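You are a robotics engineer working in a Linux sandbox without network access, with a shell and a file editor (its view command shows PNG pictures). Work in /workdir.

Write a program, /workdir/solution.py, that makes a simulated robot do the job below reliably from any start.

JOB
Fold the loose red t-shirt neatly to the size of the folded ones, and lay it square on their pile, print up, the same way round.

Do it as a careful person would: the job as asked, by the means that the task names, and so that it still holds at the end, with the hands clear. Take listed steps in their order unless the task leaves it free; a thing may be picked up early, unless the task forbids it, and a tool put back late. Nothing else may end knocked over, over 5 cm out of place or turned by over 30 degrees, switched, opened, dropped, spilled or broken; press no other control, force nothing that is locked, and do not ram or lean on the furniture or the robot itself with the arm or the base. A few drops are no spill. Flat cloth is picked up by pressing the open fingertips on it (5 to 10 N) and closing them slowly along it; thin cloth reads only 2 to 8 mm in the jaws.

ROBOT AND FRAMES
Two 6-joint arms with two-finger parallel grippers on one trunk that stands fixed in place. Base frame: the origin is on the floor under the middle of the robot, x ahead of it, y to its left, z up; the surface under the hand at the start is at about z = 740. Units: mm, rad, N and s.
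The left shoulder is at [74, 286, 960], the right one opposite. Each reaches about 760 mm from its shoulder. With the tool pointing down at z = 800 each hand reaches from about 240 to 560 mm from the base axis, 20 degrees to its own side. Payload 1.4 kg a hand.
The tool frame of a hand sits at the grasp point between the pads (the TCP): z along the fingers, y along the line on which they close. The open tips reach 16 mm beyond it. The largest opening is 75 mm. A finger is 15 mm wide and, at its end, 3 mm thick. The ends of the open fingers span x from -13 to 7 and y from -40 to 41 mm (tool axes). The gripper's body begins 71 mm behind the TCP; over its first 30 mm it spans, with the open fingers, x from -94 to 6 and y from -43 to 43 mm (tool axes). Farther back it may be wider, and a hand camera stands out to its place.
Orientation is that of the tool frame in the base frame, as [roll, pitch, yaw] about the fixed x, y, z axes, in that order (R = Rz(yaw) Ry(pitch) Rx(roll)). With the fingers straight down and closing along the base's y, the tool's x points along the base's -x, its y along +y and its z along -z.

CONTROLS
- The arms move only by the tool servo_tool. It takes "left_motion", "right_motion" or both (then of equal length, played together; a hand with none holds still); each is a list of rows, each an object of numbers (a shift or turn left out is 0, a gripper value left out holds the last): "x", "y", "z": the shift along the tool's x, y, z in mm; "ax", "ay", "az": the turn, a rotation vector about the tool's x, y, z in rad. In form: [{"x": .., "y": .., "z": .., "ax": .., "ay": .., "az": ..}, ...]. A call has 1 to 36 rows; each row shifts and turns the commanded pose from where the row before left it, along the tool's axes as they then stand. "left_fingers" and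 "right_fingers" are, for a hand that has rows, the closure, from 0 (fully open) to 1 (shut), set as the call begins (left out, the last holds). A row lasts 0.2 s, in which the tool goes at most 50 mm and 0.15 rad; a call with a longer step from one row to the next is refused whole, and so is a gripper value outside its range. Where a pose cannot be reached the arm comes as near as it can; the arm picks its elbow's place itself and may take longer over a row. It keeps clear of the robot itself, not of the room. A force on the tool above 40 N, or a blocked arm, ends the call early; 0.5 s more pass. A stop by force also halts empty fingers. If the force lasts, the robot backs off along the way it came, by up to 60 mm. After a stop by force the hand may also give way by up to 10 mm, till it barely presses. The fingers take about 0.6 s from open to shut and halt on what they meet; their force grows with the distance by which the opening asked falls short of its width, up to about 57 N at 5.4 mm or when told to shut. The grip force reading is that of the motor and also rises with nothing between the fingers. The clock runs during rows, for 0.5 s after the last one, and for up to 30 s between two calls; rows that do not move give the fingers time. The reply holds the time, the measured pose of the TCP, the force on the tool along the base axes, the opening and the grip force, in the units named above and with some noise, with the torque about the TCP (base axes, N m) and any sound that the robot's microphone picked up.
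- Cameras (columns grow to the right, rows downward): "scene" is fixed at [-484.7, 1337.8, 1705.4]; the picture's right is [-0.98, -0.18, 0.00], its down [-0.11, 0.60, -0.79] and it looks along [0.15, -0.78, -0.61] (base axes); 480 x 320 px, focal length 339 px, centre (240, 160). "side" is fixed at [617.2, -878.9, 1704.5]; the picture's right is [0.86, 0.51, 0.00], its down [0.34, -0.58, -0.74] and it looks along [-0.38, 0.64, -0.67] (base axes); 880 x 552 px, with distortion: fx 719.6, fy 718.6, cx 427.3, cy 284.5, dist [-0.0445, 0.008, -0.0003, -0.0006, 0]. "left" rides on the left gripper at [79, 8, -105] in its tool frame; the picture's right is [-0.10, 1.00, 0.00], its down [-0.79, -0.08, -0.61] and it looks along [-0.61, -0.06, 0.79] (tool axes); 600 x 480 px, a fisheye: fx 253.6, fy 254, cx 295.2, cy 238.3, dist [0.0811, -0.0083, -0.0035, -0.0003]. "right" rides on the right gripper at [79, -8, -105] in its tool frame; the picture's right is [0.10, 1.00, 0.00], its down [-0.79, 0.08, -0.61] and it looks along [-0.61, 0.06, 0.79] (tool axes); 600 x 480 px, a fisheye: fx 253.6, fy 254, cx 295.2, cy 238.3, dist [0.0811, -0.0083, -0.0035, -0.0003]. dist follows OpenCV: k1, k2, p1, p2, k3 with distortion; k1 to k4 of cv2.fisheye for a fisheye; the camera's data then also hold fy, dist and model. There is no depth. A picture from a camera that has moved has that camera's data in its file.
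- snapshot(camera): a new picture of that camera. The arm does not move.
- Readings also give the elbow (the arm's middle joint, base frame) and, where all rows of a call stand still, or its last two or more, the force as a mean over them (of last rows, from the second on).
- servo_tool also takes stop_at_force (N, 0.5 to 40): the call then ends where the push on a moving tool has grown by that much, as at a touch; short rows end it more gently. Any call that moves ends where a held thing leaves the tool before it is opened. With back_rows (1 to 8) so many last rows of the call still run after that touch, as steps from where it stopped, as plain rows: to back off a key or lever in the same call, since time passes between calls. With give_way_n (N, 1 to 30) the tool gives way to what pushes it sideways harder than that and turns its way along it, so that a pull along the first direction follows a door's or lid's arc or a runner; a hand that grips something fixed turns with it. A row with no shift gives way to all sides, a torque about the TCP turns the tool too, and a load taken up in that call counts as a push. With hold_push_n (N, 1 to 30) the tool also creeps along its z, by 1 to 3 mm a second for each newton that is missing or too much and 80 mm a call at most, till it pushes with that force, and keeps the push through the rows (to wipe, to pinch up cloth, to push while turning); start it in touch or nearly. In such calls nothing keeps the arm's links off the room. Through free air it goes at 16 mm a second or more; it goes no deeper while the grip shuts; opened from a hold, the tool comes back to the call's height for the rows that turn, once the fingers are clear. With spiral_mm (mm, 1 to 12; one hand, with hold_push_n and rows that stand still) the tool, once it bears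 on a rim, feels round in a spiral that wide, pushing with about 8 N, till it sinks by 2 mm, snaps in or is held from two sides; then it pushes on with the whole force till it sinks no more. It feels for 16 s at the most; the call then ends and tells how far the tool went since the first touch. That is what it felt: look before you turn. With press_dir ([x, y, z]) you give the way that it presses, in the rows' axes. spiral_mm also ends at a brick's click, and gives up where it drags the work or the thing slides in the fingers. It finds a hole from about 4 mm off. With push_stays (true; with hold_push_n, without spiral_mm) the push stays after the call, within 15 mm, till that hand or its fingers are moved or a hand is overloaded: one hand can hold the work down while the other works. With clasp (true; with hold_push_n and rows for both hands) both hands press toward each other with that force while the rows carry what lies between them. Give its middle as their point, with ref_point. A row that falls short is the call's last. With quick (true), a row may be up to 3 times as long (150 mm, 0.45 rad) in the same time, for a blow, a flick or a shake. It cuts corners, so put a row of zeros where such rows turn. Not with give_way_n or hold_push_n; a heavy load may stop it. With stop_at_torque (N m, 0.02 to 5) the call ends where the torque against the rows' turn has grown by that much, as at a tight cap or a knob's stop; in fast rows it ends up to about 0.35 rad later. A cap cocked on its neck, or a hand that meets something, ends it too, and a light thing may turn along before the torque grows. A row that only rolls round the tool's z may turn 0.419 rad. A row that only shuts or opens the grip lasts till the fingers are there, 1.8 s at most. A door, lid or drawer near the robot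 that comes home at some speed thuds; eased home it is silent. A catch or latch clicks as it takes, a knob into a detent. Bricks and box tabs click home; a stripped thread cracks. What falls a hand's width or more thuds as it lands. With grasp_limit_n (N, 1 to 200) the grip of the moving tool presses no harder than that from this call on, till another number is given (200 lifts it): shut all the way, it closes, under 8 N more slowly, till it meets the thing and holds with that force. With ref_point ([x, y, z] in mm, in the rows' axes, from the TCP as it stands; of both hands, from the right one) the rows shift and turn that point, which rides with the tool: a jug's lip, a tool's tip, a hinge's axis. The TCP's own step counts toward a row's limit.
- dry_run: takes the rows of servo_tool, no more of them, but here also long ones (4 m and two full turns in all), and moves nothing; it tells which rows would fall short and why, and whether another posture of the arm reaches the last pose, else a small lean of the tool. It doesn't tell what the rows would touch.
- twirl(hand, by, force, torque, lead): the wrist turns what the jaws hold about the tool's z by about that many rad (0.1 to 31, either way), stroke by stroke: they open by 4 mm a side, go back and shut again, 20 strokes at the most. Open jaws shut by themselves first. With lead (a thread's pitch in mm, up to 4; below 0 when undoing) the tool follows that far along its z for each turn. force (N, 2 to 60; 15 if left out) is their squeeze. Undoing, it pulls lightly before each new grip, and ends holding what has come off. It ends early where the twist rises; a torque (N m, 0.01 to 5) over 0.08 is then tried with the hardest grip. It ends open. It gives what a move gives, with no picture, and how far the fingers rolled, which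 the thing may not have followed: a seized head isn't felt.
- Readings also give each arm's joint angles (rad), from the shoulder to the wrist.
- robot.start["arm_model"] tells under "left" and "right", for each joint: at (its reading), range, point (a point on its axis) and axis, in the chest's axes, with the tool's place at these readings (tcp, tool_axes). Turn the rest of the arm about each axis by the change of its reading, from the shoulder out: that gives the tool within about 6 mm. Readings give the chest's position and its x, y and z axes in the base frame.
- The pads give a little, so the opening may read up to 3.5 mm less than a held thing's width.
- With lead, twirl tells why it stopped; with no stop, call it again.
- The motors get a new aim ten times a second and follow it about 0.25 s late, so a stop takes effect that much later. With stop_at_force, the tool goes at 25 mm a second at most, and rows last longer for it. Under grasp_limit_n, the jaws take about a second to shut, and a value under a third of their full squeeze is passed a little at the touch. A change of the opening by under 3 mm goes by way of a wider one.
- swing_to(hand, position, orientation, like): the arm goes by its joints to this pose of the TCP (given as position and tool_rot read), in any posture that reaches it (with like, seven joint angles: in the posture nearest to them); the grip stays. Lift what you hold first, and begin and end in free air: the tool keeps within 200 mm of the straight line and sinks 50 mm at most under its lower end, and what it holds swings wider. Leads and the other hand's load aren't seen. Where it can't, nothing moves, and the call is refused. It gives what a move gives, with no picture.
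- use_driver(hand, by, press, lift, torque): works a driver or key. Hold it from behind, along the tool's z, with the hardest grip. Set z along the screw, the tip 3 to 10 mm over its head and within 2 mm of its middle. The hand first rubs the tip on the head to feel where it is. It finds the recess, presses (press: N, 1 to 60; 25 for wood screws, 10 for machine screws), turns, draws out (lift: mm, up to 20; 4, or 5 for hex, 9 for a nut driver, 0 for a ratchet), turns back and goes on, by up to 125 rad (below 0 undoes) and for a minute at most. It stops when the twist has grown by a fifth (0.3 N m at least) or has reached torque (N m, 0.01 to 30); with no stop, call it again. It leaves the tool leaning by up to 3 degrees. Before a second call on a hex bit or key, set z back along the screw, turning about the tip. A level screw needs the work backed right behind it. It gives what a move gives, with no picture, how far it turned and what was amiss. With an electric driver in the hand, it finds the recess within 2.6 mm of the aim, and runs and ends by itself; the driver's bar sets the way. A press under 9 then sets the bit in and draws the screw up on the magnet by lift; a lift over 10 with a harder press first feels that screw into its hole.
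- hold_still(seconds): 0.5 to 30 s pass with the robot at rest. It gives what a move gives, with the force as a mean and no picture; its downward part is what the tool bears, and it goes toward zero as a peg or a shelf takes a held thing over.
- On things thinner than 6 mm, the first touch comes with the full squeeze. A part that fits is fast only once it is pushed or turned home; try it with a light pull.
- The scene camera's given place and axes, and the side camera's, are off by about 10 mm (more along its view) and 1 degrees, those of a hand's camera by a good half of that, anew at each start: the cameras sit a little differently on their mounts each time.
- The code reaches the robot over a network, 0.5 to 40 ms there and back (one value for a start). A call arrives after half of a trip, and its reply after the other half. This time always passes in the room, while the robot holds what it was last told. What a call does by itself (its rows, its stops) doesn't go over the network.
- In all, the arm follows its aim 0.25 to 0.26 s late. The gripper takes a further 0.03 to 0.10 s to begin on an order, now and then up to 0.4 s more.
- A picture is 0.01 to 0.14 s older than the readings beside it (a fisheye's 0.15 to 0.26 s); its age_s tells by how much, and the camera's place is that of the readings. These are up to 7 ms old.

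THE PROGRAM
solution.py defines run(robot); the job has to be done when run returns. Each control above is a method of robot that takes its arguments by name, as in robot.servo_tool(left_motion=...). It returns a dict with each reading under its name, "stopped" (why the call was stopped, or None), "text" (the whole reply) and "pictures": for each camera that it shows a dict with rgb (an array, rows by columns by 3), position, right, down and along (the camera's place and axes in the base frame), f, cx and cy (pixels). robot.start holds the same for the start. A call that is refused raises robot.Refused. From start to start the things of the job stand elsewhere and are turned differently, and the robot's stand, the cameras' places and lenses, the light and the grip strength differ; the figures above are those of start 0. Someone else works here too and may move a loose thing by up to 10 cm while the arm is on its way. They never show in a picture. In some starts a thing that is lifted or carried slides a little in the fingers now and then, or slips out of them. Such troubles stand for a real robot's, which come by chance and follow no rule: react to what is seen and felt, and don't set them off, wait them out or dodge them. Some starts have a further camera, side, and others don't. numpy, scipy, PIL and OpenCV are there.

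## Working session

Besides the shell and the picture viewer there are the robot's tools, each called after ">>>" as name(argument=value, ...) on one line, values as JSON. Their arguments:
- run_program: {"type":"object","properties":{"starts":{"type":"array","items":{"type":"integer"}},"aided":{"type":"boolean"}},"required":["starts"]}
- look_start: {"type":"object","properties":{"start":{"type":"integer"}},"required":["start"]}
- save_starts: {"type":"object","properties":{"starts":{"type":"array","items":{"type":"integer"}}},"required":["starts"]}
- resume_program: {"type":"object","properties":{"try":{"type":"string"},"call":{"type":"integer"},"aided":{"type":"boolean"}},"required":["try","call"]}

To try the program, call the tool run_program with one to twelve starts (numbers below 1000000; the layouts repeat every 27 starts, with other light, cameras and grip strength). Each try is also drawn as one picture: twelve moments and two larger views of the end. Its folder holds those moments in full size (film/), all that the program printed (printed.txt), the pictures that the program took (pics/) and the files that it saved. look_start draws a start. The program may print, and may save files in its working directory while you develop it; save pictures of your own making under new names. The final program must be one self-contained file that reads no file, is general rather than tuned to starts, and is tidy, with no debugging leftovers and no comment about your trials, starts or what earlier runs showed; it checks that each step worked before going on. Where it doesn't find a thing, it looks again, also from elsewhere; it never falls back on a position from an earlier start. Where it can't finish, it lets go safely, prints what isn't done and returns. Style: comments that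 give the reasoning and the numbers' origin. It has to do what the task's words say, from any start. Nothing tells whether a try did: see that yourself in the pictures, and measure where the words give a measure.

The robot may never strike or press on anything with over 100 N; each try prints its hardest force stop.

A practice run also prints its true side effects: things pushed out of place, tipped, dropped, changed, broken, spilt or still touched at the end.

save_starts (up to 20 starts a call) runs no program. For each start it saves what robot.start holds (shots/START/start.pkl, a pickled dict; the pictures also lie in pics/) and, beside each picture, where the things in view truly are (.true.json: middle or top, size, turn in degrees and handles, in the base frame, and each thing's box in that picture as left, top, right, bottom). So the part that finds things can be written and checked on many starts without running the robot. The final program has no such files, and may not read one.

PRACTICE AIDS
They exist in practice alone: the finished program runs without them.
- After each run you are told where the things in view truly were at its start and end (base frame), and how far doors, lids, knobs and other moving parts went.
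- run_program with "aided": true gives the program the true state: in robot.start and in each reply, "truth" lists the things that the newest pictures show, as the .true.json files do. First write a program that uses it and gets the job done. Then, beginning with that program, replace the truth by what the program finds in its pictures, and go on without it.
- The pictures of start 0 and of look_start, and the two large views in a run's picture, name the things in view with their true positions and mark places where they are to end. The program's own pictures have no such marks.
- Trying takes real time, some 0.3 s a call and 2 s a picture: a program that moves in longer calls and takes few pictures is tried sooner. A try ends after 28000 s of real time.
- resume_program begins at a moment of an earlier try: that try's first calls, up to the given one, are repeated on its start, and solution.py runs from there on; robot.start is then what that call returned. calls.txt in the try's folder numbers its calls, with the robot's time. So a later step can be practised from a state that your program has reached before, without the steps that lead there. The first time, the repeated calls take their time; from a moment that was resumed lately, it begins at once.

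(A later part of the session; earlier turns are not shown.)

```bash
cd /workdir; python3 -c "
import json,glob,pickle
for i in range(27):
    seen={}
    for f in sorted(glob.glob(f'shots/{i}/pics/*.true.json')):
        d=json.load(open(f))
        for t in (d if isinstance(d,list) else d.get('things',d)):
            t=dict(t); t.pop('box',None)
            seen[json.dumps(t)]=1
    s=pickle.load(open(f'shots/{i}/start.pkl','rb'))
    print(i, s['left_position'], s['right_position'], list(s['pictures']))
    for k in seen: print('    ',k)
"
```

```text
0 [266.3, 55.8, 955.0] [287.7, -167.9, 1026.0] ['scene', 'right', 'left', 'side']
     {"name": "red t-shirt", "centre": [416.0, -30.0, 744.0], "corners": [[170.0, 91.0, 755.0], [339.0, -212.0, 752.0], [571.0, -252.0, 743.0], [553.0, 136.0, 746.0]], "top_z": 759.0, "own_corners": [[177.0, 99.0, 756.0], [415.0, -131.0, 749.0], [579.0, -242.0, 743.0], [469.0, 28.0, 748.0]], "lies_open": 0.82, "neck": [601.0, 24.0, 742.0]}
     {"name": "red tape gun", "centre": [355.0, 385.0, 769.0], "size": [307.0, 125.0, 58.0], "yaw": 0.0, "tilt": 0, "foot_top_z": [740.0, 798.0], "handles": [[262.0, 368.0, 769.0]]}
     {"name": "folded red t-shirt", "centre": [400.0, -462.0, 771.0], "size": [189.0, 229.0, 21.0], "yaw": -73.0, "tilt": 0, "foot_top_z": [761.0, 782.0]}
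     {"name": "folded red t-shirt", "centre": [409.0, -451.0, 750.0], "size": [189.0, 229.0, 21.0], "yaw": -75.0, "tilt": 0, "foot_top_z": [738.0, 762.0]}
1 [316.3, 107.0, 954.4] [308.2, -125.3, 955.1] ['scene', 'right', 'left', 'side']
     {"name": "red t-shirt", "centre": [479.0, 29.0, 744.0], "corners": [[369.0, -135.0, 752.0], [589.0, -219.0, 743.0], [646.0, 165.0, 746.0], [262.0, 195.0, 755.0]], "top_z": 759.0, "own_corners": [[270.0, 201.0, 756.0], [459.0, -70.0, 750.0], [599.0, -211.0, 743.0], [543.0, 76.0, 749.0]], "lies_open": 0.82, "neck": [672.0, 46.0, 742.0]}
     {"name": "folded red t-shirt", "centre": [442.0, -420.0, 771.0], "size": [189.0, 229.0, 21.0], "yaw": -97.0, "tilt": 0, "foot_top_z": [761.0, 782.0]}
     {"name": "folded red t-shirt", "centre": [452.0, -423.0, 750.0], "size": [189.0, 229.0, 21.0], "yaw": -100.0, "tilt": 0, "foot_top_z": [738.0, 762.0]}
     {"name": "red tape gun", "centre": [406.0, 435.0, 769.0], "size": [307.0, 125.0, 58.0], "yaw": 0.0, "tilt": 0, "foot_top_z": [740.0, 798.0], "handles": [[312.0, 418.0, 769.0]]}
2 [264.7, 68.0, 993.4] [306.3, -248.1, 954.0] ['scene', 'right', 'left', 'side']
     {"name": "red t-shirt", "centre": [470.0, -81.0, 744.0], "corners": [[298.0, -177.0, 752.0], [468.0, -349.0, 742.0], [681.0, -35.0, 746.0], [352.0, 166.0, 755.0]], "top_z": 759.0, "own_corners": [[362.0, 167.0, 756.0], [407.0, -160.0, 749.0], [468.0, -349.0, 742.0], [549.0, -68.0, 748.0]], "lies_open": 0.81, "neck": [650.0, -153.0, 742.0]}
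     {"name": "folded red t-shirt", "centre": [389.0, -515.0, 771.0], "size": [189.0, 229.0, 21.0], "yaw": -81.0, "tilt": 0, "foot_top_z": [761.0, 782.0]}
     {"name": "folded red t-shirt", "centre": [400.0, -504.0, 750.0], "size": [189.0, 229.0, 21.0], "yaw": -84.0, "tilt": 0, "foot_top_z": [738.0, 762.0]}
     {"name": "red tape gun", "centre": [406.0, 335.0, 769.0], "size": [307.0, 125.0, 58.0], "yaw": 0.0, "tilt": 0, "foot_top_z": [740.0, 798.0], "handles": [[312.0, 318.0, 769.0]]}
3 [326.2, 219.5, 954.2] [311.9, -120.1, 954.6] ['scene', 'right', 'left', 'side']
     {"name": "red t-shirt", "centre": [472.0, 84.0, 744.0], "corners": [[293.0, 0.0, 752.0], [440.0, -185.0, 743.0], [685.0, 116.0, 746.0], [371.0, 338.0, 755.0]], "top_z": 759.0, "own_corners": [[381.0, 339.0, 756.0], [404.0, 9.0, 749.0], [452.0, -183.0, 743.0], [552.0, 91.0, 749.0]], "lies_open": 0.82, "neck": [647.0, 0.0, 742.0]}
     {"name": "folded red t-shirt", "centre": [434.0, -334.0, 771.0], "size": [189.0, 229.0, 21.0], "yaw": -98.0, "tilt": 0, "foot_top_z": [761.0, 782.0]}
     {"name": "folded red t-shirt", "centre": [444.0, -338.0, 750.0], "size": [189.0, 229.0, 21.0], "yaw": -101.0, "tilt": 0, "foot_top_z": [738.0, 762.0]}
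     {"name": "red tape gun", "centre": [406.0, 485.0, 769.0], "size": [307.0, 125.0, 58.0], "yaw": 0.0, "tilt": 0, "foot_top_z": [740.0, 798.0], "handles": [[312.0, 468.0, 769.0]]}
4 [329.0, 220.3, 954.2] [321.7, -91.2, 954.5] ['scene', 'right', 'left', 'side']
     {"name": "red t-shirt", "centre": [462.0, 125.0, 744.0], "corners": [[304.0, 6.0, 752.0], [485.0, -145.0, 743.0], [664.0, 199.0, 746.0], [310.0, 353.0, 755.0]], "top_z": 759.0, "own_corners": [[320.0, 356.0, 756.0], [410.0, 38.0, 749.0], [497.0, -141.0, 743.0], [538.0, 148.0, 749.0]], "lies_open": 0.82, "neck": [650.0, 78.0, 742.0]}
     {"name": "folded red t-shirt", "centre": [390.0, -307.0, 771.0], "size": [189.0, 229.0, 21.0], "yaw": -80.0, "tilt": 0, "foot_top_z": [761.0, 782.0]}
     {"name": "folded red t-shirt", "centre": [401.0, -295.0, 750.0], "size": [189.0, 229.0, 21.0], "yaw": -83.0, "tilt": 0, "foot_top_z": [738.0, 762.0]}
     {"name": "red tape gun", "centre": [405.0, 535.0, 769.0], "size": [307.0, 125.0, 58.0], "yaw": 0.0, "tilt": 0, "foot_top_z": [740.0, 798.0], "handles": [[312.0, 518.0, 769.0]]}
5 [259.3, 83.0, 1008.3] [300.3, -146.3, 979.2] ['scene', 'right', 'left', 'side']
     {"name": "red t-shirt", "centre": [498.0, 49.0, 744.0], "corners": [[365.0, -98.0, 752.0], [571.0, -212.0, 743.0], [683.0, 160.0, 746.0], [307.0, 245.0, 755.0]], "top_z": 759.0, "own_corners": [[316.0, 250.0, 756.0], [464.0, -46.0, 750.0], [582.0, -206.0, 743.0], [569.0, 86.0, 749.0]], "lies_open": 0.82, "neck": [692.0, 38.0, 742.0]}
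     {"name": "folded red t-shirt", "centre": [459.0, -414.0, 771.0], "size": [189.0, 229.0, 21.0], "yaw": -74.0, "tilt": 0, "foot_top_z": [761.0, 782.0]}
     {"name": "folded red t-shirt", "centre": [468.0, -402.0, 750.0], "size": [189.0, 229.0, 21.0], "yaw": -77.0, "tilt": 0, "foot_top_z": [738.0, 762.0]}
6 [310.8, 126.7, 954.6] [309.4, -122.3, 955.3] ['scene', 'right', 'left', 'side']
     {"name": "red t-shirt", "centre": [398.0, -25.0, 744.0], "corners": [[263.0, -169.0, 752.0], [468.0, -286.0, 743.0], [583.0, 85.0, 746.0], [208.0, 173.0, 755.0]], "top_z": 759.0, "own_corners": [[217.0, 178.0, 756.0], [362.0, -119.0, 749.0], [479.0, -280.0, 743.0], [468.0, 12.0, 749.0]], "lies_open": 0.82, "neck": [591.0, -37.0, 742.0]}
     {"name": "folded red t-shirt", "centre": [350.0, -386.0, 771.0], "size": [189.0, 229.0, 21.0], "yaw": -93.0, "tilt": 0, "foot_top_z": [761.0, 782.0]}
     {"name": "folded red t-shirt", "centre": [360.0, -385.0, 750.0], "size": [189.0, 229.0, 21.0], "yaw": -95.0, "tilt": 0, "foot_top_z": [738.0, 762.0]}
     {"name": "red tape gun", "centre": [406.0, 435.0, 769.0], "size": [307.0, 125.0, 58.0], "yaw": 0.0, "tilt": 0, "foot_top_z": [740.0, 798.0], "handles": [[312.0, 418.0, 769.0]]}
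7 [268.0, 49.4, 955.4] [320.3, -229.3, 1002.4] ['scene', 'right', 'left', 'side']
     {"name": "red t-shirt", "centre": [378.0, -34.0, 744.0], "corners": [[222.0, -154.0, 752.0], [404.0, -303.0, 743.0], [580.0, 43.0, 746.0], [225.0, 194.0, 755.0]], "top_z": 759.0, "own_corners": [[235.0, 197.0, 756.0], [327.0, -121.0, 749.0], [416.0, -299.0, 743.0], [454.0, -9.0, 749.0]], "lies_open": 0.81, "neck": [567.0, -78.0, 742.0]}
     {"name": "folded red t-shirt", "centre": [399.0, -470.0, 771.0], "size": [189.0, 229.0, 21.0], "yaw": -94.0, "tilt": 0, "foot_top_z": [761.0, 782.0]}
     {"name": "folded red t-shirt", "centre": [409.0, -471.0, 750.0], "size": [189.0, 229.0, 21.0], "yaw": -97.0, "tilt": 0, "foot_top_z": [738.0, 762.0]}
     {"name": "red tape gun", "centre": [356.0, 385.0, 769.0], "size": [307.0, 125.0, 58.0], "yaw": 0.0, "tilt": 0, "foot_top_z": [740.0, 798.0], "handles": [[262.0, 368.0, 769.0]]}
8 [299.2, 258.5, 1011.5] [272.3, -31.0, 955.0] ['scene', 'right', 'left', 'side']
     {"name": "red t-shirt", "centre": [431.0, 148.0, 744.0], "corners": [[300.0, 0.0, 752.0], [508.0, -112.0, 743.0], [614.0, 262.0, 745.0], [236.0, 341.0, 755.0]], "top_z": 758.0, "own_corners": [[246.0, 346.0, 755.0], [398.0, 52.0, 749.0], [518.0, -105.0, 743.0], [501.0, 186.0, 749.0]], "lies_open": 0.82, "neck": [624.0, 140.0, 742.0]}
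     {"name": "folded red t-shirt", "centre": [364.0, -326.0, 771.0], "size": [189.0, 229.0, 21.0], "yaw": -91.0, "tilt": 0, "foot_top_z": [761.0, 782.0]}
     {"name": "folded red t-shirt", "centre": [374.0, -325.0, 750.0], "size": [189.0, 229.0, 21.0], "yaw": -94.0, "tilt": 0, "foot_top_z": [738.0, 762.0]}
     {"name": "red tape gun", "centre": [405.0, 535.0, 769.0], "size": [307.0, 125.0, 58.0], "yaw": 0.0, "tilt": 0, "foot_top_z": [740.0, 798.0], "handles": [[312.0, 518.0, 769.0]]}
9 [308.6, 131.3, 954.2] [300.6, -142.3, 1021.1] ['scene', 'right', 'left', 'side']
     {"name": "red t-shirt", "centre": [398.0, 57.0, 744.0], "corners": [[282.0, -103.0, 752.0], [500.0, -194.0, 743.0], [570.0, 188.0, 746.0], [186.0, 230.0, 755.0]], "top_z": 759.0, "own_corners": [[195.0, 236.0, 756.0], [374.0, -41.0, 749.0], [510.0, -187.0, 743.0], [464.0, 102.0, 749.0]], "lies_open": 0.82, "neck": [592.0, 68.0, 742.0]}
     {"name": "red tape gun", "centre": [356.0, 435.0, 769.0], "size": [307.0, 125.0, 58.0], "yaw": 0.0, "tilt": 0, "foot_top_z": [740.0, 798.0], "handles": [[262.0, 418.0, 769.0]]}
     {"name": "folded red t-shirt", "centre": [426.0, -397.0, 771.0], "size": [189.0, 229.0, 21.0], "yaw": -85.0, "tilt": 0, "foot_top_z": [761.0, 782.0]}
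     {"name": "folded red t-shirt", "centre": [439.0, -389.0, 750.0], "size": [189.0, 229.0, 21.0], "yaw": -88.0, "tilt": 0, "foot_top_z": [738.0, 762.0]}
10 [258.1, 87.0, 1015.2] [286.4, -172.1, 989.1] ['scene', 'right', 'left', 'side']
     {"name": "red t-shirt", "centre": [509.0, -50.0, 744.0], "corners": [[405.0, -219.0, 752.0], [629.0, -293.0, 743.0], [669.0, 93.0, 746.0], [284.0, 107.0, 755.0]], "top_z": 759.0, "own_corners": [[292.0, 113.0, 756.0], [492.0, -150.0, 750.0], [639.0, -285.0, 743.0], [571.0, 0.0, 749.0]], "lies_open": 0.82, "neck": [701.0, -25.0, 742.0]}
     {"name": "folded red t-shirt", "centre": [394.0, -468.0, 771.0], "size": [189.0, 229.0, 21.0], "yaw": -80.0, "tilt": 0, "foot_top_z": [761.0, 782.0]}
     {"name": "folded red t-shirt", "centre": [405.0, -456.0, 750.0], "size": [189.0, 229.0, 21.0], "yaw": -82.0, "tilt": 0, "foot_top_z": [738.0, 762.0]}
     {"name": "red tape gun", "centre": [406.0, 385.0, 769.0], "size": [307.0, 125.0, 58.0], "yaw": 0.0, "tilt": 0, "foot_top_z": [740.0, 798.0], "handles": [[312.0, 368.0, 769.0]]}
11 [300.3, 145.1, 979.3] [264.0, -72.8, 1012.6] ['scene', 'right', 'left', 'side']
     {"name": "red t-shirt", "centre": [535.0, 58.0, 744.0], "corners": [[376.0, -60.0, 752.0], [557.0, -212.0, 743.0], [737.0, 132.0, 746.0], [384.0, 288.0, 755.0]], "top_z": 759.0, "own_corners": [[394.0, 291.0, 756.0], [483.0, -28.0, 749.0], [568.0, -207.0, 743.0], [611.0, 82.0, 749.0]], "lies_open": 0.82, "neck": [723.0, 11.0, 742.0]}
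     {"name": "red tape gun", "centre": [455.0, 486.0, 769.0], "size": [307.0, 125.0, 58.0], "yaw": 0.0, "tilt": 0, "foot_top_z": [740.0, 798.0], "handles": [[362.0, 468.0, 769.0]]}
12 [271.4, 39.0, 954.7] [300.5, -255.8, 1014.7] ['scene', 'right', 'left', 'side']
     {"name": "red t-shirt", "centre": [433.0, -52.0, 744.0], "corners": [[259.0, -145.0, 752.0], [414.0, -322.0, 743.0], [644.0, -8.0, 746.0], [318.0, 197.0, 755.0]], "top_z": 759.0, "own_corners": [[328.0, 199.0, 756.0], [368.0, -129.0, 749.0], [427.0, -319.0, 743.0], [511.0, -40.0, 749.0]], "lies_open": 0.81, "neck": [611.0, -126.0, 742.0]}
     {"name": "folded red t-shirt", "centre": [317.0, -488.0, 771.0], "size": [189.0, 229.0, 21.0], "yaw": -91.0, "tilt": 0, "foot_top_z": [761.0, 782.0]}
     {"name": "folded red t-shirt", "centre": [327.0, -486.0, 750.0], "size": [189.0, 229.0, 21.0], "yaw": -93.0, "tilt": 0, "foot_top_z": [738.0, 762.0]}
     {"name": "red tape gun", "centre": [356.0, 335.0, 769.0], "size": [307.0, 125.0, 58.0], "yaw": 0.0, "tilt": 0, "foot_top_z": [740.0, 798.0], "handles": [[262.0, 318.0, 769.0]]}
13 [285.1, 173.7, 997.1] [324.3, -83.1, 955.2] ['scene', 'right', 'left', 'side']
     {"name": "red t-shirt", "centre": [431.0, 71.0, 744.0], "corners": [[332.0, -100.0, 752.0], [558.0, -168.0, 743.0], [587.0, 220.0, 746.0], [201.0, 222.0, 755.0]], "top_z": 759.0, "own_corners": [[210.0, 228.0, 756.0], [417.0, -29.0, 749.0], [567.0, -159.0, 743.0], [491.0, 123.0, 749.0]], "lies_open": 0.82, "neck": [622.0, 103.0, 742.0]}
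     {"name": "folded red t-shirt", "centre": [338.0, -342.0, 771.0], "size": [189.0, 229.0, 21.0], "yaw": -90.0, "tilt": 0, "foot_top_z": [761.0, 782.0]}
     {"name": "folded red t-shirt", "centre": [348.0, -339.0, 750.0], "size": [189.0, 229.0, 21.0], "yaw": -92.0, "tilt": 0, "foot_top_z": [738.0, 762.0]}
     {"name": "red tape gun", "centre": [356.0, 485.0, 769.0], "size": [307.0, 125.0, 58.0], "yaw": 0.0, "tilt": 0, "foot_top_z": [740.0, 798.0], "handles": [[262.0, 468.0, 769.0]]}
14 [250.8, 105.3, 1018.6] [351.3, -177.5, 955.1] ['scene', 'right', 'left', 'side']
     {"name": "red t-shirt", "centre": [446.0, 40.0, 744.0], "corners": [[200.0, 162.0, 755.0], [368.0, -142.0, 752.0], [601.0, -182.0, 743.0], [583.0, 206.0, 746.0]], "top_z": 759.0, "own_corners": [[207.0, 169.0, 756.0], [444.0, -61.0, 749.0], [609.0, -173.0, 743.0], [500.0, 98.0, 749.0]], "lies_open": 0.82, "neck": [632.0, 94.0, 742.0]}
     {"name": "folded red t-shirt", "centre": [396.0, -399.0, 771.0], "size": [189.0, 229.0, 21.0], "yaw": -95.0, "tilt": 0, "foot_top_z": [761.0, 782.0]}
     {"name": "folded red t-shirt", "centre": [406.0, -401.0, 750.0], "size": [189.0, 229.0, 21.0], "yaw": -97.0, "tilt": 0, "foot_top_z": [738.0, 762.0]}
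     {"name": "red tape gun", "centre": [356.0, 435.0, 769.0], "size": [307.0, 125.0, 58.0], "yaw": 0.0, "tilt": 0, "foot_top_z": [740.0, 798.0], "handles": [[262.0, 418.0, 769.0]]}
15 [311.7, 115.9, 954.7] [349.1, -183.1, 954.9] ['scene', 'right', 'left', 'side']
     {"name": "red t-shirt", "centre": [438.0, 30.0, 744.0], "corners": [[334.0, -139.0, 752.0], [558.0, -213.0, 743.0], [599.0, 173.0, 746.0], [213.0, 187.0, 755.0]], "top_z": 759.0, "own_corners": [[222.0, 193.0, 756.0], [421.0, -70.0, 749.0], [567.0, -205.0, 743.0], [500.0, 79.0, 749.0]], "lies_open": 0.82, "neck": [630.0, 55.0, 742.0]}
     {"name": "folded red t-shirt", "centre": [362.0, -412.0, 771.0], "size": [189.0, 229.0, 21.0], "yaw": -84.0, "tilt": 0, "foot_top_z": [761.0, 782.0]}
     {"name": "folded red t-shirt", "centre": [374.0, -404.0, 750.0], "size": [189.0, 229.0, 21.0], "yaw": -86.0, "tilt": 0, "foot_top_z": [738.0, 762.0]}
     {"name": "red tape gun", "centre": [406.0, 435.0, 769.0], "size": [307.0, 125.0, 58.0], "yaw": 0.0, "tilt": 0, "foot_top_z": [740.0, 798.0], "handles": [[312.0, 418.0, 769.0]]}
16 [346.7, 259.0, 954.0] [267.2, -60.2, 987.3] ['scene', 'right', 'left', 'side']
     {"name": "red t-shirt", "centre": [491.0, 146.0, 744.0], "corners": [[331.0, 32.0, 752.0], [508.0, -124.0, 743.0], [695.0, 216.0, 746.0], [346.0, 379.0, 755.0]], "top_z": 759.0, "own_corners": [[356.0, 381.0, 756.0], [437.0, 61.0, 750.0], [520.0, -120.0, 743.0], [568.0, 168.0, 749.0]], "lies_open": 0.82, "neck": [678.0, 95.0, 742.0]}
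     {"name": "red tape gun", "centre": [405.0, 535.0, 769.0], "size": [307.0, 125.0, 58.0], "yaw": 0.0, "tilt": 0, "foot_top_z": [740.0, 798.0], "handles": [[312.0, 518.0, 769.0]]}
     {"name": "folded red t-shirt", "centre": [427.0, -305.0, 771.0], "size": [189.0, 229.0, 21.0], "yaw": -96.0, "tilt": 0, "foot_top_z": [761.0, 782.0]}
     {"name": "folded red t-shirt", "centre": [437.0, -308.0, 750.0], "size": [189.0, 229.0, 21.0], "yaw": -99.0, "tilt": 0, "foot_top_z": [738.0, 762.0]}
17 [283.1, 181.8, 1019.8] [262.8, -75.7, 984.0] ['scene', 'right', 'left', 'side']
     {"name": "red t-shirt", "centre": [437.0, 56.0, 744.0], "corners": [[270.0, -49.0, 752.0], [439.0, -214.0, 743.0], [645.0, 115.0, 746.0], [304.0, 296.0, 755.0]], "top_z": 759.0, "own_corners": [[315.0, 299.0, 756.0], [379.0, -26.0, 749.0], [451.0, -211.0, 743.0], [515.0, 74.0, 749.0]], "lies_open": 0.82, "neck": [621.0, -5.0, 742.0]}
     {"name": "folded red t-shirt", "centre": [432.0, -341.0, 771.0], "size": [189.0, 229.0, 21.0], "yaw": -102.0, "tilt": 0, "foot_top_z": [761.0, 782.0]}
     {"name": "folded red t-shirt", "centre": [441.0, -343.0, 750.0], "size": [189.0, 229.0, 21.0], "yaw": -104.0, "tilt": 0, "foot_top_z": [738.0, 762.0]}
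     {"name": "red tape gun", "centre": [356.0, 485.0, 769.0], "size": [307.0, 125.0, 58.0], "yaw": 0.0, "tilt": 0, "foot_top_z": [740.0, 798.0], "handles": [[262.0, 468.0, 769.0]]}
18 [294.8, 156.1, 980.1] [304.6, -134.8, 954.5] ['scene', 'right', 'left', 'side']
     {"name": "red t-shirt", "centre": [469.0, 20.0, 744.0], "corners": [[226.0, 146.0, 755.0], [389.0, -161.0, 752.0], [621.0, -204.0, 743.0], [609.0, 184.0, 746.0]], "top_z": 759.0, "own_corners": [[233.0, 153.0, 756.0], [466.0, -81.0, 749.0], [629.0, -195.0, 743.0], [524.0, 78.0, 749.0]], "lies_open": 0.82, "neck": [656.0, 71.0, 742.0]}
     {"name": "folded red t-shirt", "centre": [478.0, -382.0, 771.0], "size": [189.0, 229.0, 21.0], "yaw": -98.0, "tilt": 0, "foot_top_z": [761.0, 782.0]}
     {"name": "folded red t-shirt", "centre": [488.0, -386.0, 750.0], "size": [189.0, 229.0, 21.0], "yaw": -100.0, "tilt": 0, "foot_top_z": [738.0, 762.0]}
     {"name": "red tape gun", "centre": [405.0, 435.0, 769.0], "size": [307.0, 125.0, 58.0], "yaw": 0.0, "tilt": 0, "foot_top_z": [740.0, 798.0], "handles": [[312.0, 418.0, 769.0]]}
19 [351.7, 175.9, 954.4] [257.7, -88.3, 991.4] ['scene', 'right', 'left', 'side']
     {"name": "red t-shirt", "centre": [475.0, 102.0, 744.0], "corners": [[312.0, -9.0, 752.0], [485.0, -169.0, 743.0], [681.0, 167.0, 746.0], [335.0, 337.0, 755.0]], "top_z": 759.0, "own_corners": [[345.0, 340.0, 756.0], [419.0, 18.0, 749.0], [497.0, -165.0, 743.0], [552.0, 122.0, 749.0]], "lies_open": 0.82, "neck": [661.0, 46.0, 742.0]}
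     {"name": "red tape gun", "centre": [406.0, 485.0, 769.0], "size": [307.0, 125.0, 58.0], "yaw": 0.0, "tilt": 0, "foot_top_z": [740.0, 798.0], "handles": [[312.0, 468.0, 769.0]]}
     {"name": "folded red t-shirt", "centre": [467.0, -352.0, 771.0], "size": [189.0, 229.0, 21.0], "yaw": -101.0, "tilt": 0, "foot_top_z": [761.0, 782.0]}
     {"name": "folded red t-shirt", "centre": [477.0, -354.0, 750.0], "size": [189.0, 229.0, 21.0], "yaw": -103.0, "tilt": 0, "foot_top_z": [738.0, 762.0]}
20 [358.5, 168.3, 954.6] [293.0, -158.8, 1016.9] ['scene', 'right', 'left', 'side']
     {"name": "red t-shirt", "centre": [452.0, 50.0, 744.0], "corners": [[321.0, -98.0, 752.0], [528.0, -210.0, 743.0], [635.0, 163.0, 746.0], [258.0, 244.0, 755.0]], "top_z": 759.0, "own_corners": [[267.0, 249.0, 756.0], [418.0, -45.0, 750.0], [539.0, -204.0, 743.0], [522.0, 88.0, 749.0]], "lies_open": 0.82, "neck": [645.0, 42.0, 742.0]}
     {"name": "red tape gun", "centre": [405.0, 435.0, 769.0], "size": [307.0, 125.0, 58.0], "yaw": 0.0, "tilt": 0, "foot_top_z": [740.0, 798.0], "handles": [[312.0, 418.0, 769.0]]}
     {"name": "folded red t-shirt", "centre": [513.0, -401.0, 771.0], "size": [189.0, 229.0, 21.0], "yaw": -90.0, "tilt": 0, "foot_top_z": [761.0, 782.0]}
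     {"name": "folded red t-shirt", "centre": [523.0, -398.0, 750.0], "size": [189.0, 229.0, 21.0], "yaw": -93.0, "tilt": 0, "foot_top_z": [738.0, 762.0]}
21 [334.1, 208.2, 954.5] [270.0, -42.9, 981.6] ['scene', 'right', 'left', 'side']
     {"name": "red t-shirt", "centre": [408.0, 71.0, 744.0], "corners": [[276.0, -77.0, 752.0], [483.0, -190.0, 743.0], [592.0, 184.0, 746.0], [215.0, 265.0, 755.0]], "top_z": 759.0, "own_corners": [[224.0, 270.0, 755.0], [374.0, -25.0, 749.0], [494.0, -183.0, 743.0], [478.0, 109.0, 749.0]], "lies_open": 0.82, "neck": [601.0, 62.0, 742.0]}
     {"name": "folded red t-shirt", "centre": [362.0, -294.0, 771.0], "size": [189.0, 229.0, 21.0], "yaw": -78.0, "tilt": 0, "foot_top_z": [761.0, 782.0]}
     {"name": "folded red t-shirt", "centre": [373.0, -282.0, 750.0], "size": [189.0, 229.0, 21.0], "yaw": -81.0, "tilt": 0, "foot_top_z": [738.0, 762.0]}
     {"name": "red tape gun", "centre": [405.0, 535.0, 769.0], "size": [307.0, 125.0, 58.0], "yaw": 0.0, "tilt": 0, "foot_top_z": [740.0, 798.0], "handles": [[312.0, 518.0, 769.0]]}
22 [281.6, 179.0, 1012.4] [319.5, -93.3, 955.0] ['scene', 'right', 'left', 'side']
     {"name": "red t-shirt", "centre": [411.0, 95.0, 744.0], "corners": [[271.0, -44.0, 752.0], [471.0, -169.0, 743.0], [601.0, 198.0, 746.0], [229.0, 300.0, 755.0]], "top_z": 759.0, "own_corners": [[239.0, 305.0, 756.0], [372.0, 2.0, 749.0], [482.0, -163.0, 743.0], [483.0, 129.0, 749.0]], "lies_open": 0.82, "neck": [603.0, 76.0, 742.0]}
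     {"name": "folded red t-shirt", "centre": [425.0, -365.0, 771.0], "size": [189.0, 229.0, 21.0], "yaw": -74.0, "tilt": 0, "foot_top_z": [761.0, 782.0]}
     {"name": "folded red t-shirt", "centre": [435.0, -353.0, 750.0], "size": [189.0, 229.0, 21.0], "yaw": -77.0, "tilt": 0, "foot_top_z": [738.0, 762.0]}
     {"name": "red tape gun", "centre": [406.0, 485.0, 769.0], "size": [307.0, 125.0, 58.0], "yaw": 0.0, "tilt": 0, "foot_top_z": [740.0, 798.0], "handles": [[312.0, 468.0, 769.0]]}
23 [266.3, 57.2, 955.1] [336.0, -205.5, 954.3] ['scene', 'right', 'left', 'side']
     {"name": "red t-shirt", "centre": [576.0, -101.0, 744.0], "corners": [[439.0, -243.0, 752.0], [642.0, -363.0, 743.0], [764.0, 5.0, 746.0], [390.0, 101.0, 755.0]], "top_z": 759.0, "own_corners": [[400.0, 106.0, 756.0], [539.0, -194.0, 749.0], [653.0, -357.0, 743.0], [648.0, -65.0, 749.0]], "lies_open": 0.81, "neck": [769.0, -117.0, 742.0]}
     {"name": "folded red t-shirt", "centre": [412.0, -532.0, 771.0], "size": [189.0, 229.0, 21.0], "yaw": -85.0, "tilt": 0, "foot_top_z": [761.0, 782.0]}
     {"name": "folded red t-shirt", "centre": [424.0, -524.0, 750.0], "size": [189.0, 229.0, 21.0], "yaw": -88.0, "tilt": 0, "foot_top_z": [738.0, 762.0]}
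     {"name": "red tape gun", "centre": [456.0, 335.0, 769.0], "size": [307.0, 125.0, 58.0], "yaw": 0.0, "tilt": 0, "foot_top_z": [740.0, 798.0], "handles": [[362.0, 318.0, 769.0]]}
24 [305.8, 130.7, 954.9] [308.2, -129.4, 999.9] ['scene', 'right', 'left', 'side']
     {"name": "red t-shirt", "centre": [452.0, 90.0, 744.0], "corners": [[317.0, -55.0, 752.0], [522.0, -172.0, 743.0], [637.0, 199.0, 746.0], [262.0, 288.0, 755.0]], "top_z": 759.0, "own_corners": [[271.0, 292.0, 756.0], [416.0, -5.0, 749.0], [533.0, -165.0, 743.0], [522.0, 126.0, 749.0]], "lies_open": 0.82, "neck": [645.0, 77.0, 742.0]}
     {"name": "folded red t-shirt", "centre": [444.0, -360.0, 771.0], "size": [189.0, 229.0, 21.0], "yaw": -74.0, "tilt": 0, "foot_top_z": [761.0, 782.0]}
     {"name": "folded red t-shirt", "centre": [453.0, -348.0, 750.0], "size": [189.0, 229.0, 21.0], "yaw": -76.0, "tilt": 0, "foot_top_z": [738.0, 762.0]}
     {"name": "red tape gun", "centre": [455.0, 486.0, 769.0], "size": [307.0, 125.0, 58.0], "yaw": 0.0, "tilt": 0, "foot_top_z": [740.0, 798.0], "handles": [[362.0, 468.0, 769.0]]}
25 [327.2, 219.1, 954.3] [254.5, -97.1, 1012.4] ['scene', 'right', 'left', 'side']
     {"name": "red t-shirt", "centre": [502.0, 81.0, 744.0], "corners": [[382.0, -76.0, 752.0], [596.0, -173.0, 743.0], [677.0, 207.0, 746.0], [296.0, 261.0, 755.0]], "top_z": 759.0, "own_corners": [[304.0, 266.0, 756.0], [475.0, -17.0, 750.0], [606.0, -166.0, 743.0], [569.0, 124.0, 749.0]], "lies_open": 0.82, "neck": [696.0, 86.0, 742.0]}
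     {"name": "red tape gun", "centre": [456.0, 485.0, 769.0], "size": [307.0, 125.0, 58.0], "yaw": 0.0, "tilt": 0, "foot_top_z": [740.0, 798.0], "handles": [[362.0, 468.0, 769.0]]}
     {"name": "folded red t-shirt", "centre": [441.0, -385.0, 771.0], "size": [189.0, 229.0, 21.0], "yaw": -90.0, "tilt": 0, "foot_top_z": [761.0, 782.0]}
     {"name": "folded red t-shirt", "centre": [451.0, -382.0, 750.0], "size": [189.0, 229.0, 21.0], "yaw": -92.0, "tilt": 0, "foot_top_z": [738.0, 762.0]}
26 [280.1, 180.8, 1024.1] [324.1, -77.5, 955.4] ['scene', 'right', 'left', 'side']
     {"name": "red t-shirt", "centre": [443.0, 152.0, 744.0], "corners": [[280.0, 40.0, 752.0], [454.0, -119.0, 743.0], [648.0, 218.0, 746.0], [302.0, 387.0, 755.0]], "top_z": 759.0, "own_corners": [[312.0, 390.0, 756.0], [388.0, 68.0, 749.0], [466.0, -115.0, 743.0], [520.0, 172.0, 749.0]], "lies_open": 0.82, "neck": [629.0, 97.0, 742.0]}
     {"name": "folded red t-shirt", "centre": [405.0, -317.0, 771.0], "size": [189.0, 229.0, 21.0], "yaw": -85.0, "tilt": 0, "foot_top_z": [761.0, 782.0]}
     {"name": "folded red t-shirt", "centre": [417.0, -309.0, 750.0], "size": [189.0, 229.0, 21.0], "yaw": -88.0, "tilt": 0, "foot_top_z": [738.0, 762.0]}
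```

```bash
mkdir -p /workdir/dev /workdir/view; cd /workdir; cat > dev/geo.py <<'EOF'
import numpy as np, cv2, json, pickle
def project(cam, P):
    P=np.asarray(P,float); d=P-np.asarray(cam['position'])
    x=d@np.asarray(cam['right']); y=d@np.asarray(cam['down']); z=d@np.asarray(cam['along'])
    f=cam['f']; fy=cam.get('fy',f); k=cam.get('dist')
    if cam.get('model')=='fisheye':
        r=np.hypot(x,y)+1e-9; t=np.arctan2(r,z); t2=t*t
        td=t*(1+t2*(k[0]+t2*(k[1]+t2*(k[2]+t2*k[3]))))
        u=x/r*td; v=y/r*td; ok=t<1.35
    else:
        zz=np.maximum(z,1e-6); u=x/zz; v=y/zz; r2=u*u+v*v; ok=(z>1)&(r2<2)
        if k is not None:
            s=1+r2*(k[0]+r2*(k[1]+r2*k[4]))
            u,v=u*s+2*k[2]*u*v+k[3]*(r2+2*u*u), v*s+k[2]*(r2+2*v*v)+2*k[3]*u*v
    return np.stack([cam['cx']+f*u, cam['cy']+fy*v],-1), ok
def ortho(cam, z=745, x0=100,x1=850,y0=-700,y1=600,s=1.0):
    xs=np.arange(x1,x0,-s); ys=np.arange(y1,y0,-s)
    X,Y=np.meshgrid(xs,ys,indexing='ij')
    uv,ok=project(cam,np.stack([X,Y,np.full_like(X,z)],-1))
    uv[~ok]=-10
    return cv2.remap(cam['rgb'],uv[...,0].astype(np.float32),uv[...,1].astype(np.float32),cv2.INTER_CUBIC)
def grid(im,x1=850,y1=600,s=1.0,step=100):
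    im=im.copy(); h,w=im.shape[:2]
    for x in range(-1000,1500,step):
        r=int((x1-x)/s)
        if 0<=r<h: 
            im[r,::4]=(255,255,0); cv2.putText(im,str(x),(2,r-2),0,0.4,(255,255,0),1)
    for y in range(-1000,1500,step):
        c=int((y1-y)/s)
        if 0<=c<w: 
            im[::4,c]=(255,255,0); cv2.putText(im,str(y),(c+2,12),0,0.4,(255,255,0),1)
    return im
def load(png):
    c=json.load(open(png[:-4]+'.json')); c['rgb']=cv2.imread(png)[...,::-1].copy(); return c
def save(n,im): cv2.imwrite(n,im[...,::-1])
EOF
python3 -c "
import sys; sys.path.insert(0,'dev')
from geo import *
s=pickle.load(open('shots/0/start.pkl','rb'))
ims=[grid(ortho(s['pictures'][c],s=1.4),s=1.4) for c in ['side','right','left','scene']]
save('view/a.png',np.vstack([np.hstack(ims[:2]),np.hstack(ims[2:])]))
rows=[]
for i in range(27):
    s=pickle.load(open(f'shots/{i}/start.pkl','rb'))
    rows.append(cv2.resize(s['pictures']['side']['rgb'],(400,250),interpolation=cv2.INTER_AREA))
rows.append(rows[0]*0)
save('view/b.png',np.vstack([np.hstack(rows[i:i+4]) for i in range(0,28,4)]))
"
```

```text
(no output)
```

View /workdir/view/a.png

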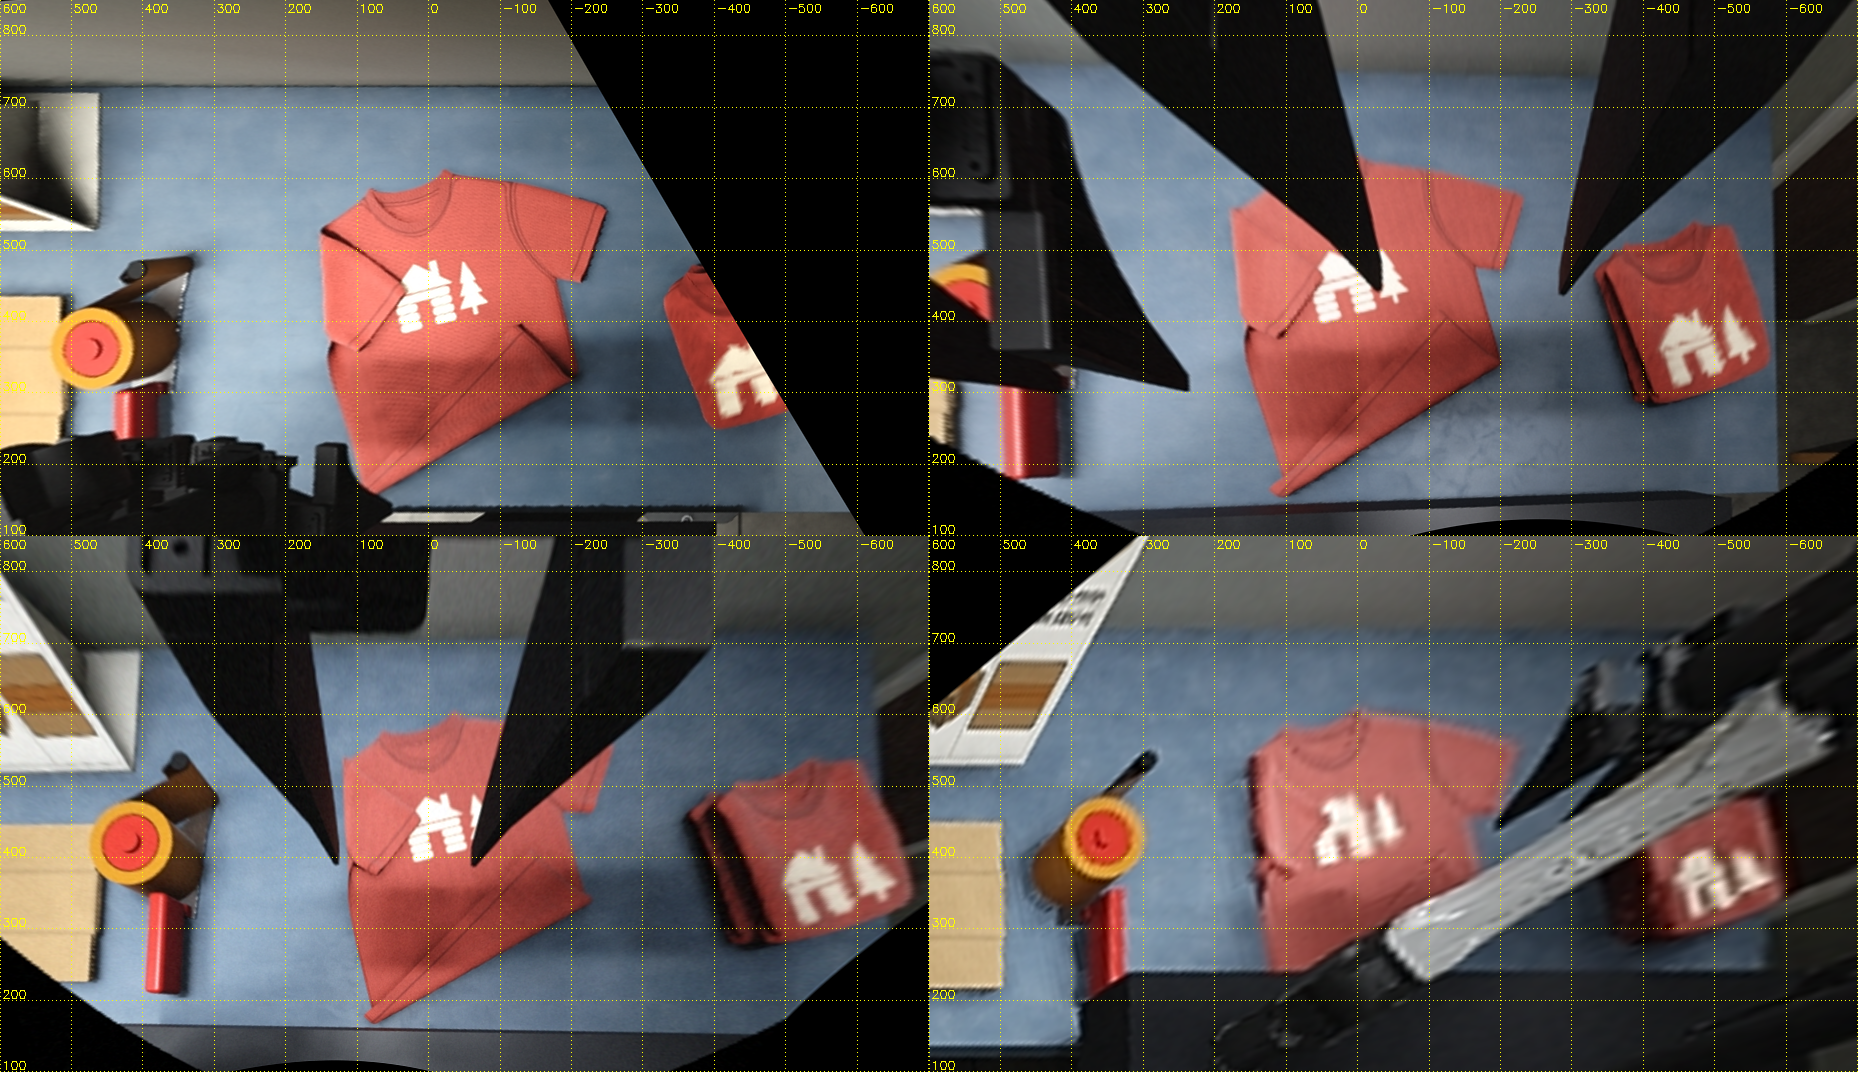

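View /workdir/view/b.png

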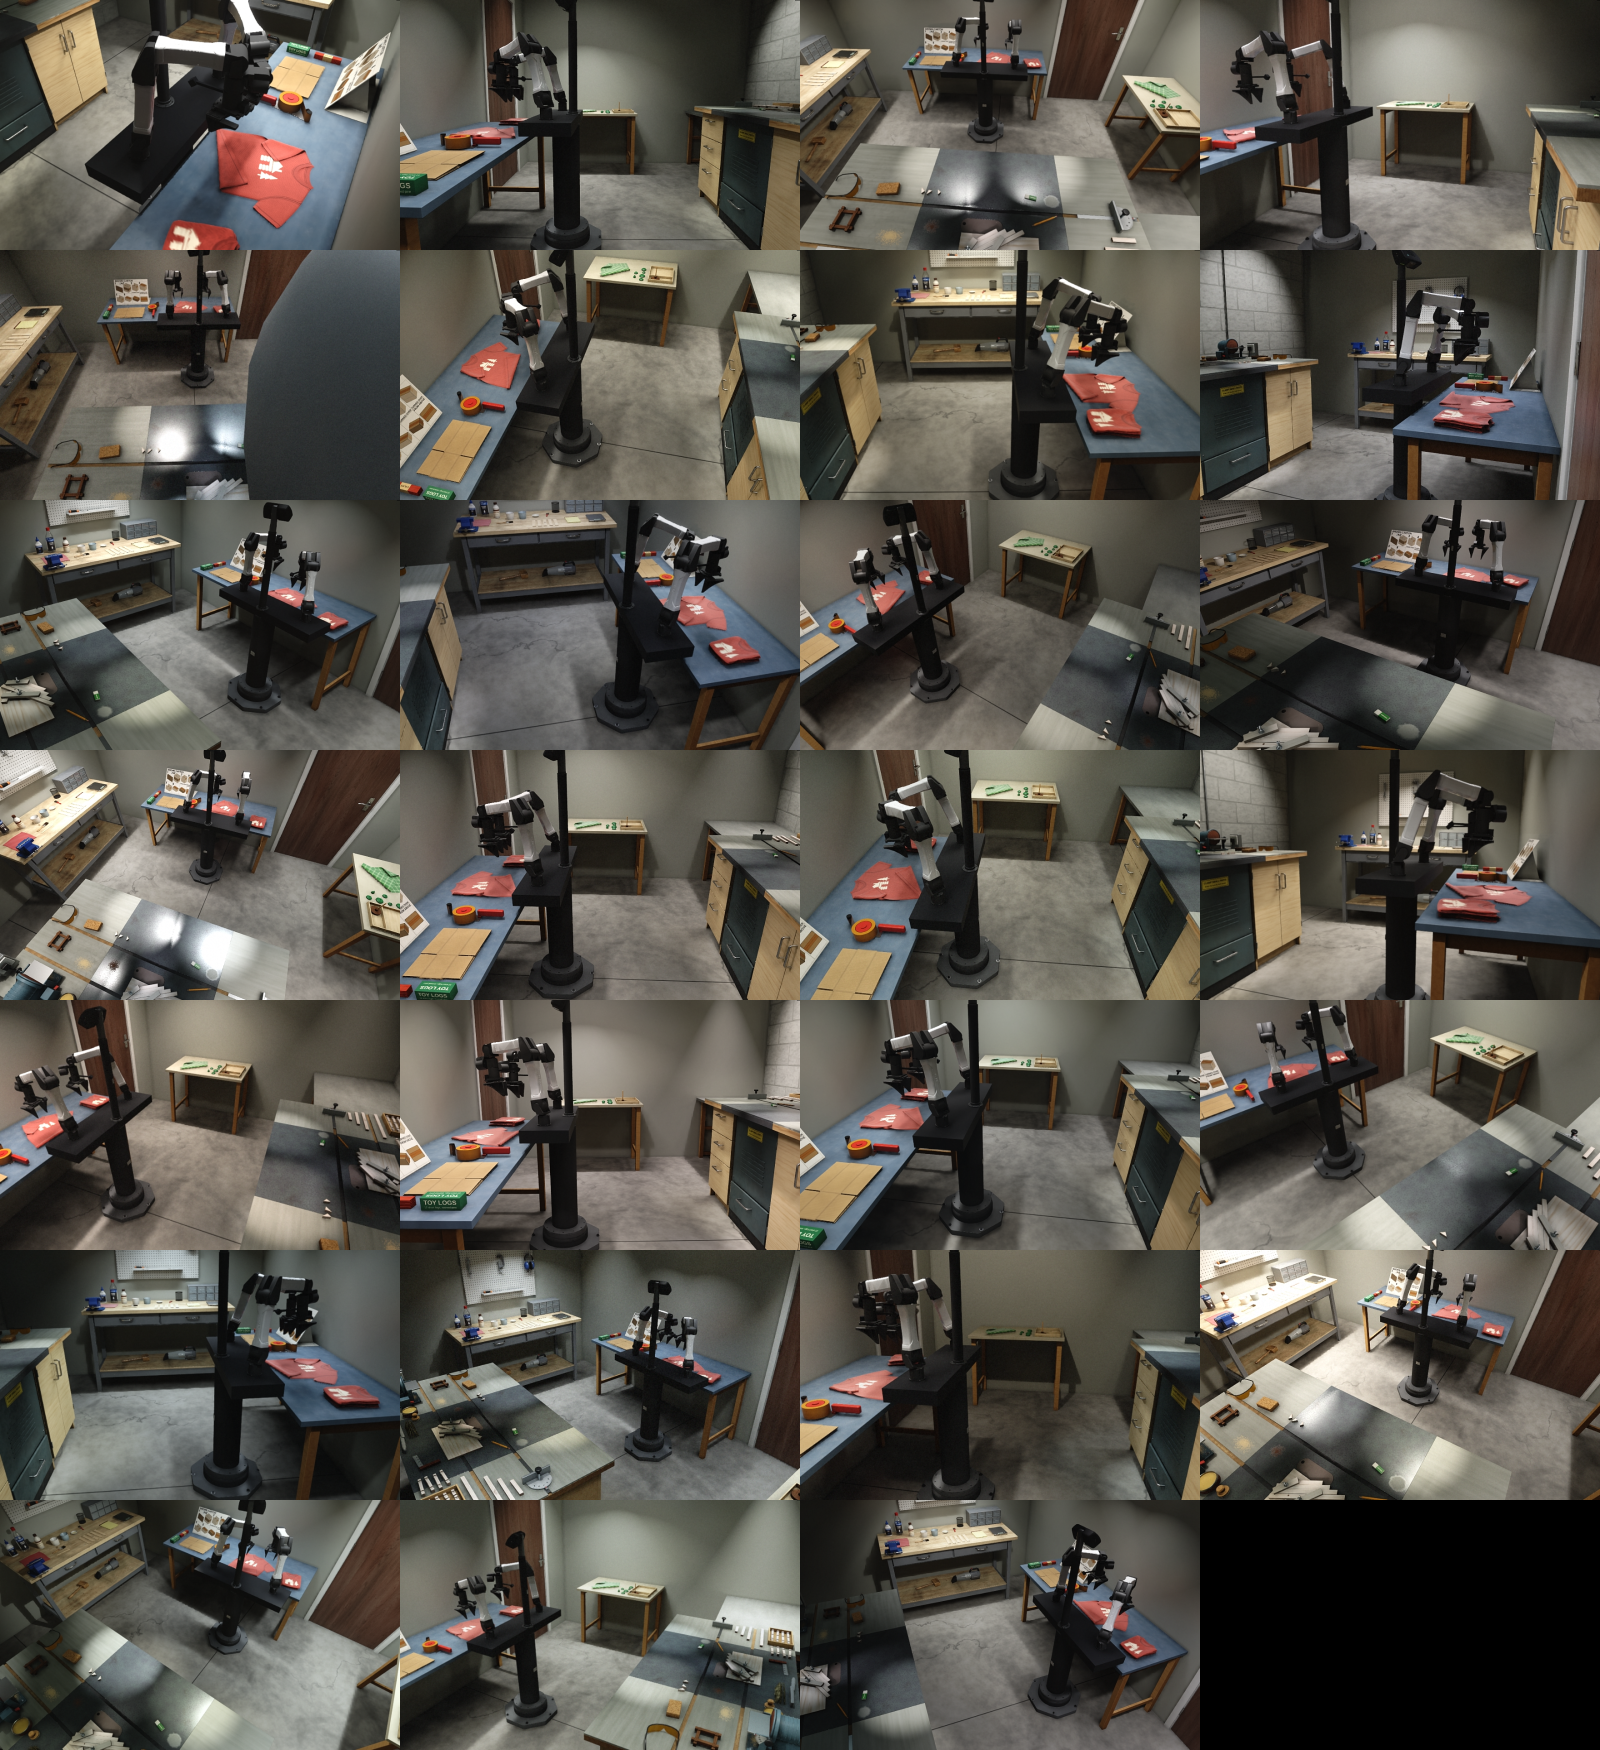

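```bash
cd /workdir; python3 -c "
import sys; sys.path.insert(0,'dev')
from geo import *
def crop(i,c,box,k):
    s=pickle.load(open(f'shots/{i}/start.pkl','rb'))
    im=s['pictures'][c]['rgb'][box[1]:box[3],box[0]:box[2]]
    im=(255*(im/255.)**0.5).astype(np.uint8)
    return cv2.resize(im,(800,800),interpolation=cv2.INTER_CUBIC)
save('view/a.png',np.vstack([np.hstack([crop(0,'side',(380,40,640,300),3),crop(3,'side',(40,40,300,300),3)]),np.hstack([crop(15,'side',(380,30,660,310),3),crop(7,'side',(440,80,720,360),3)])]))
"
```

```text
(no output)
```

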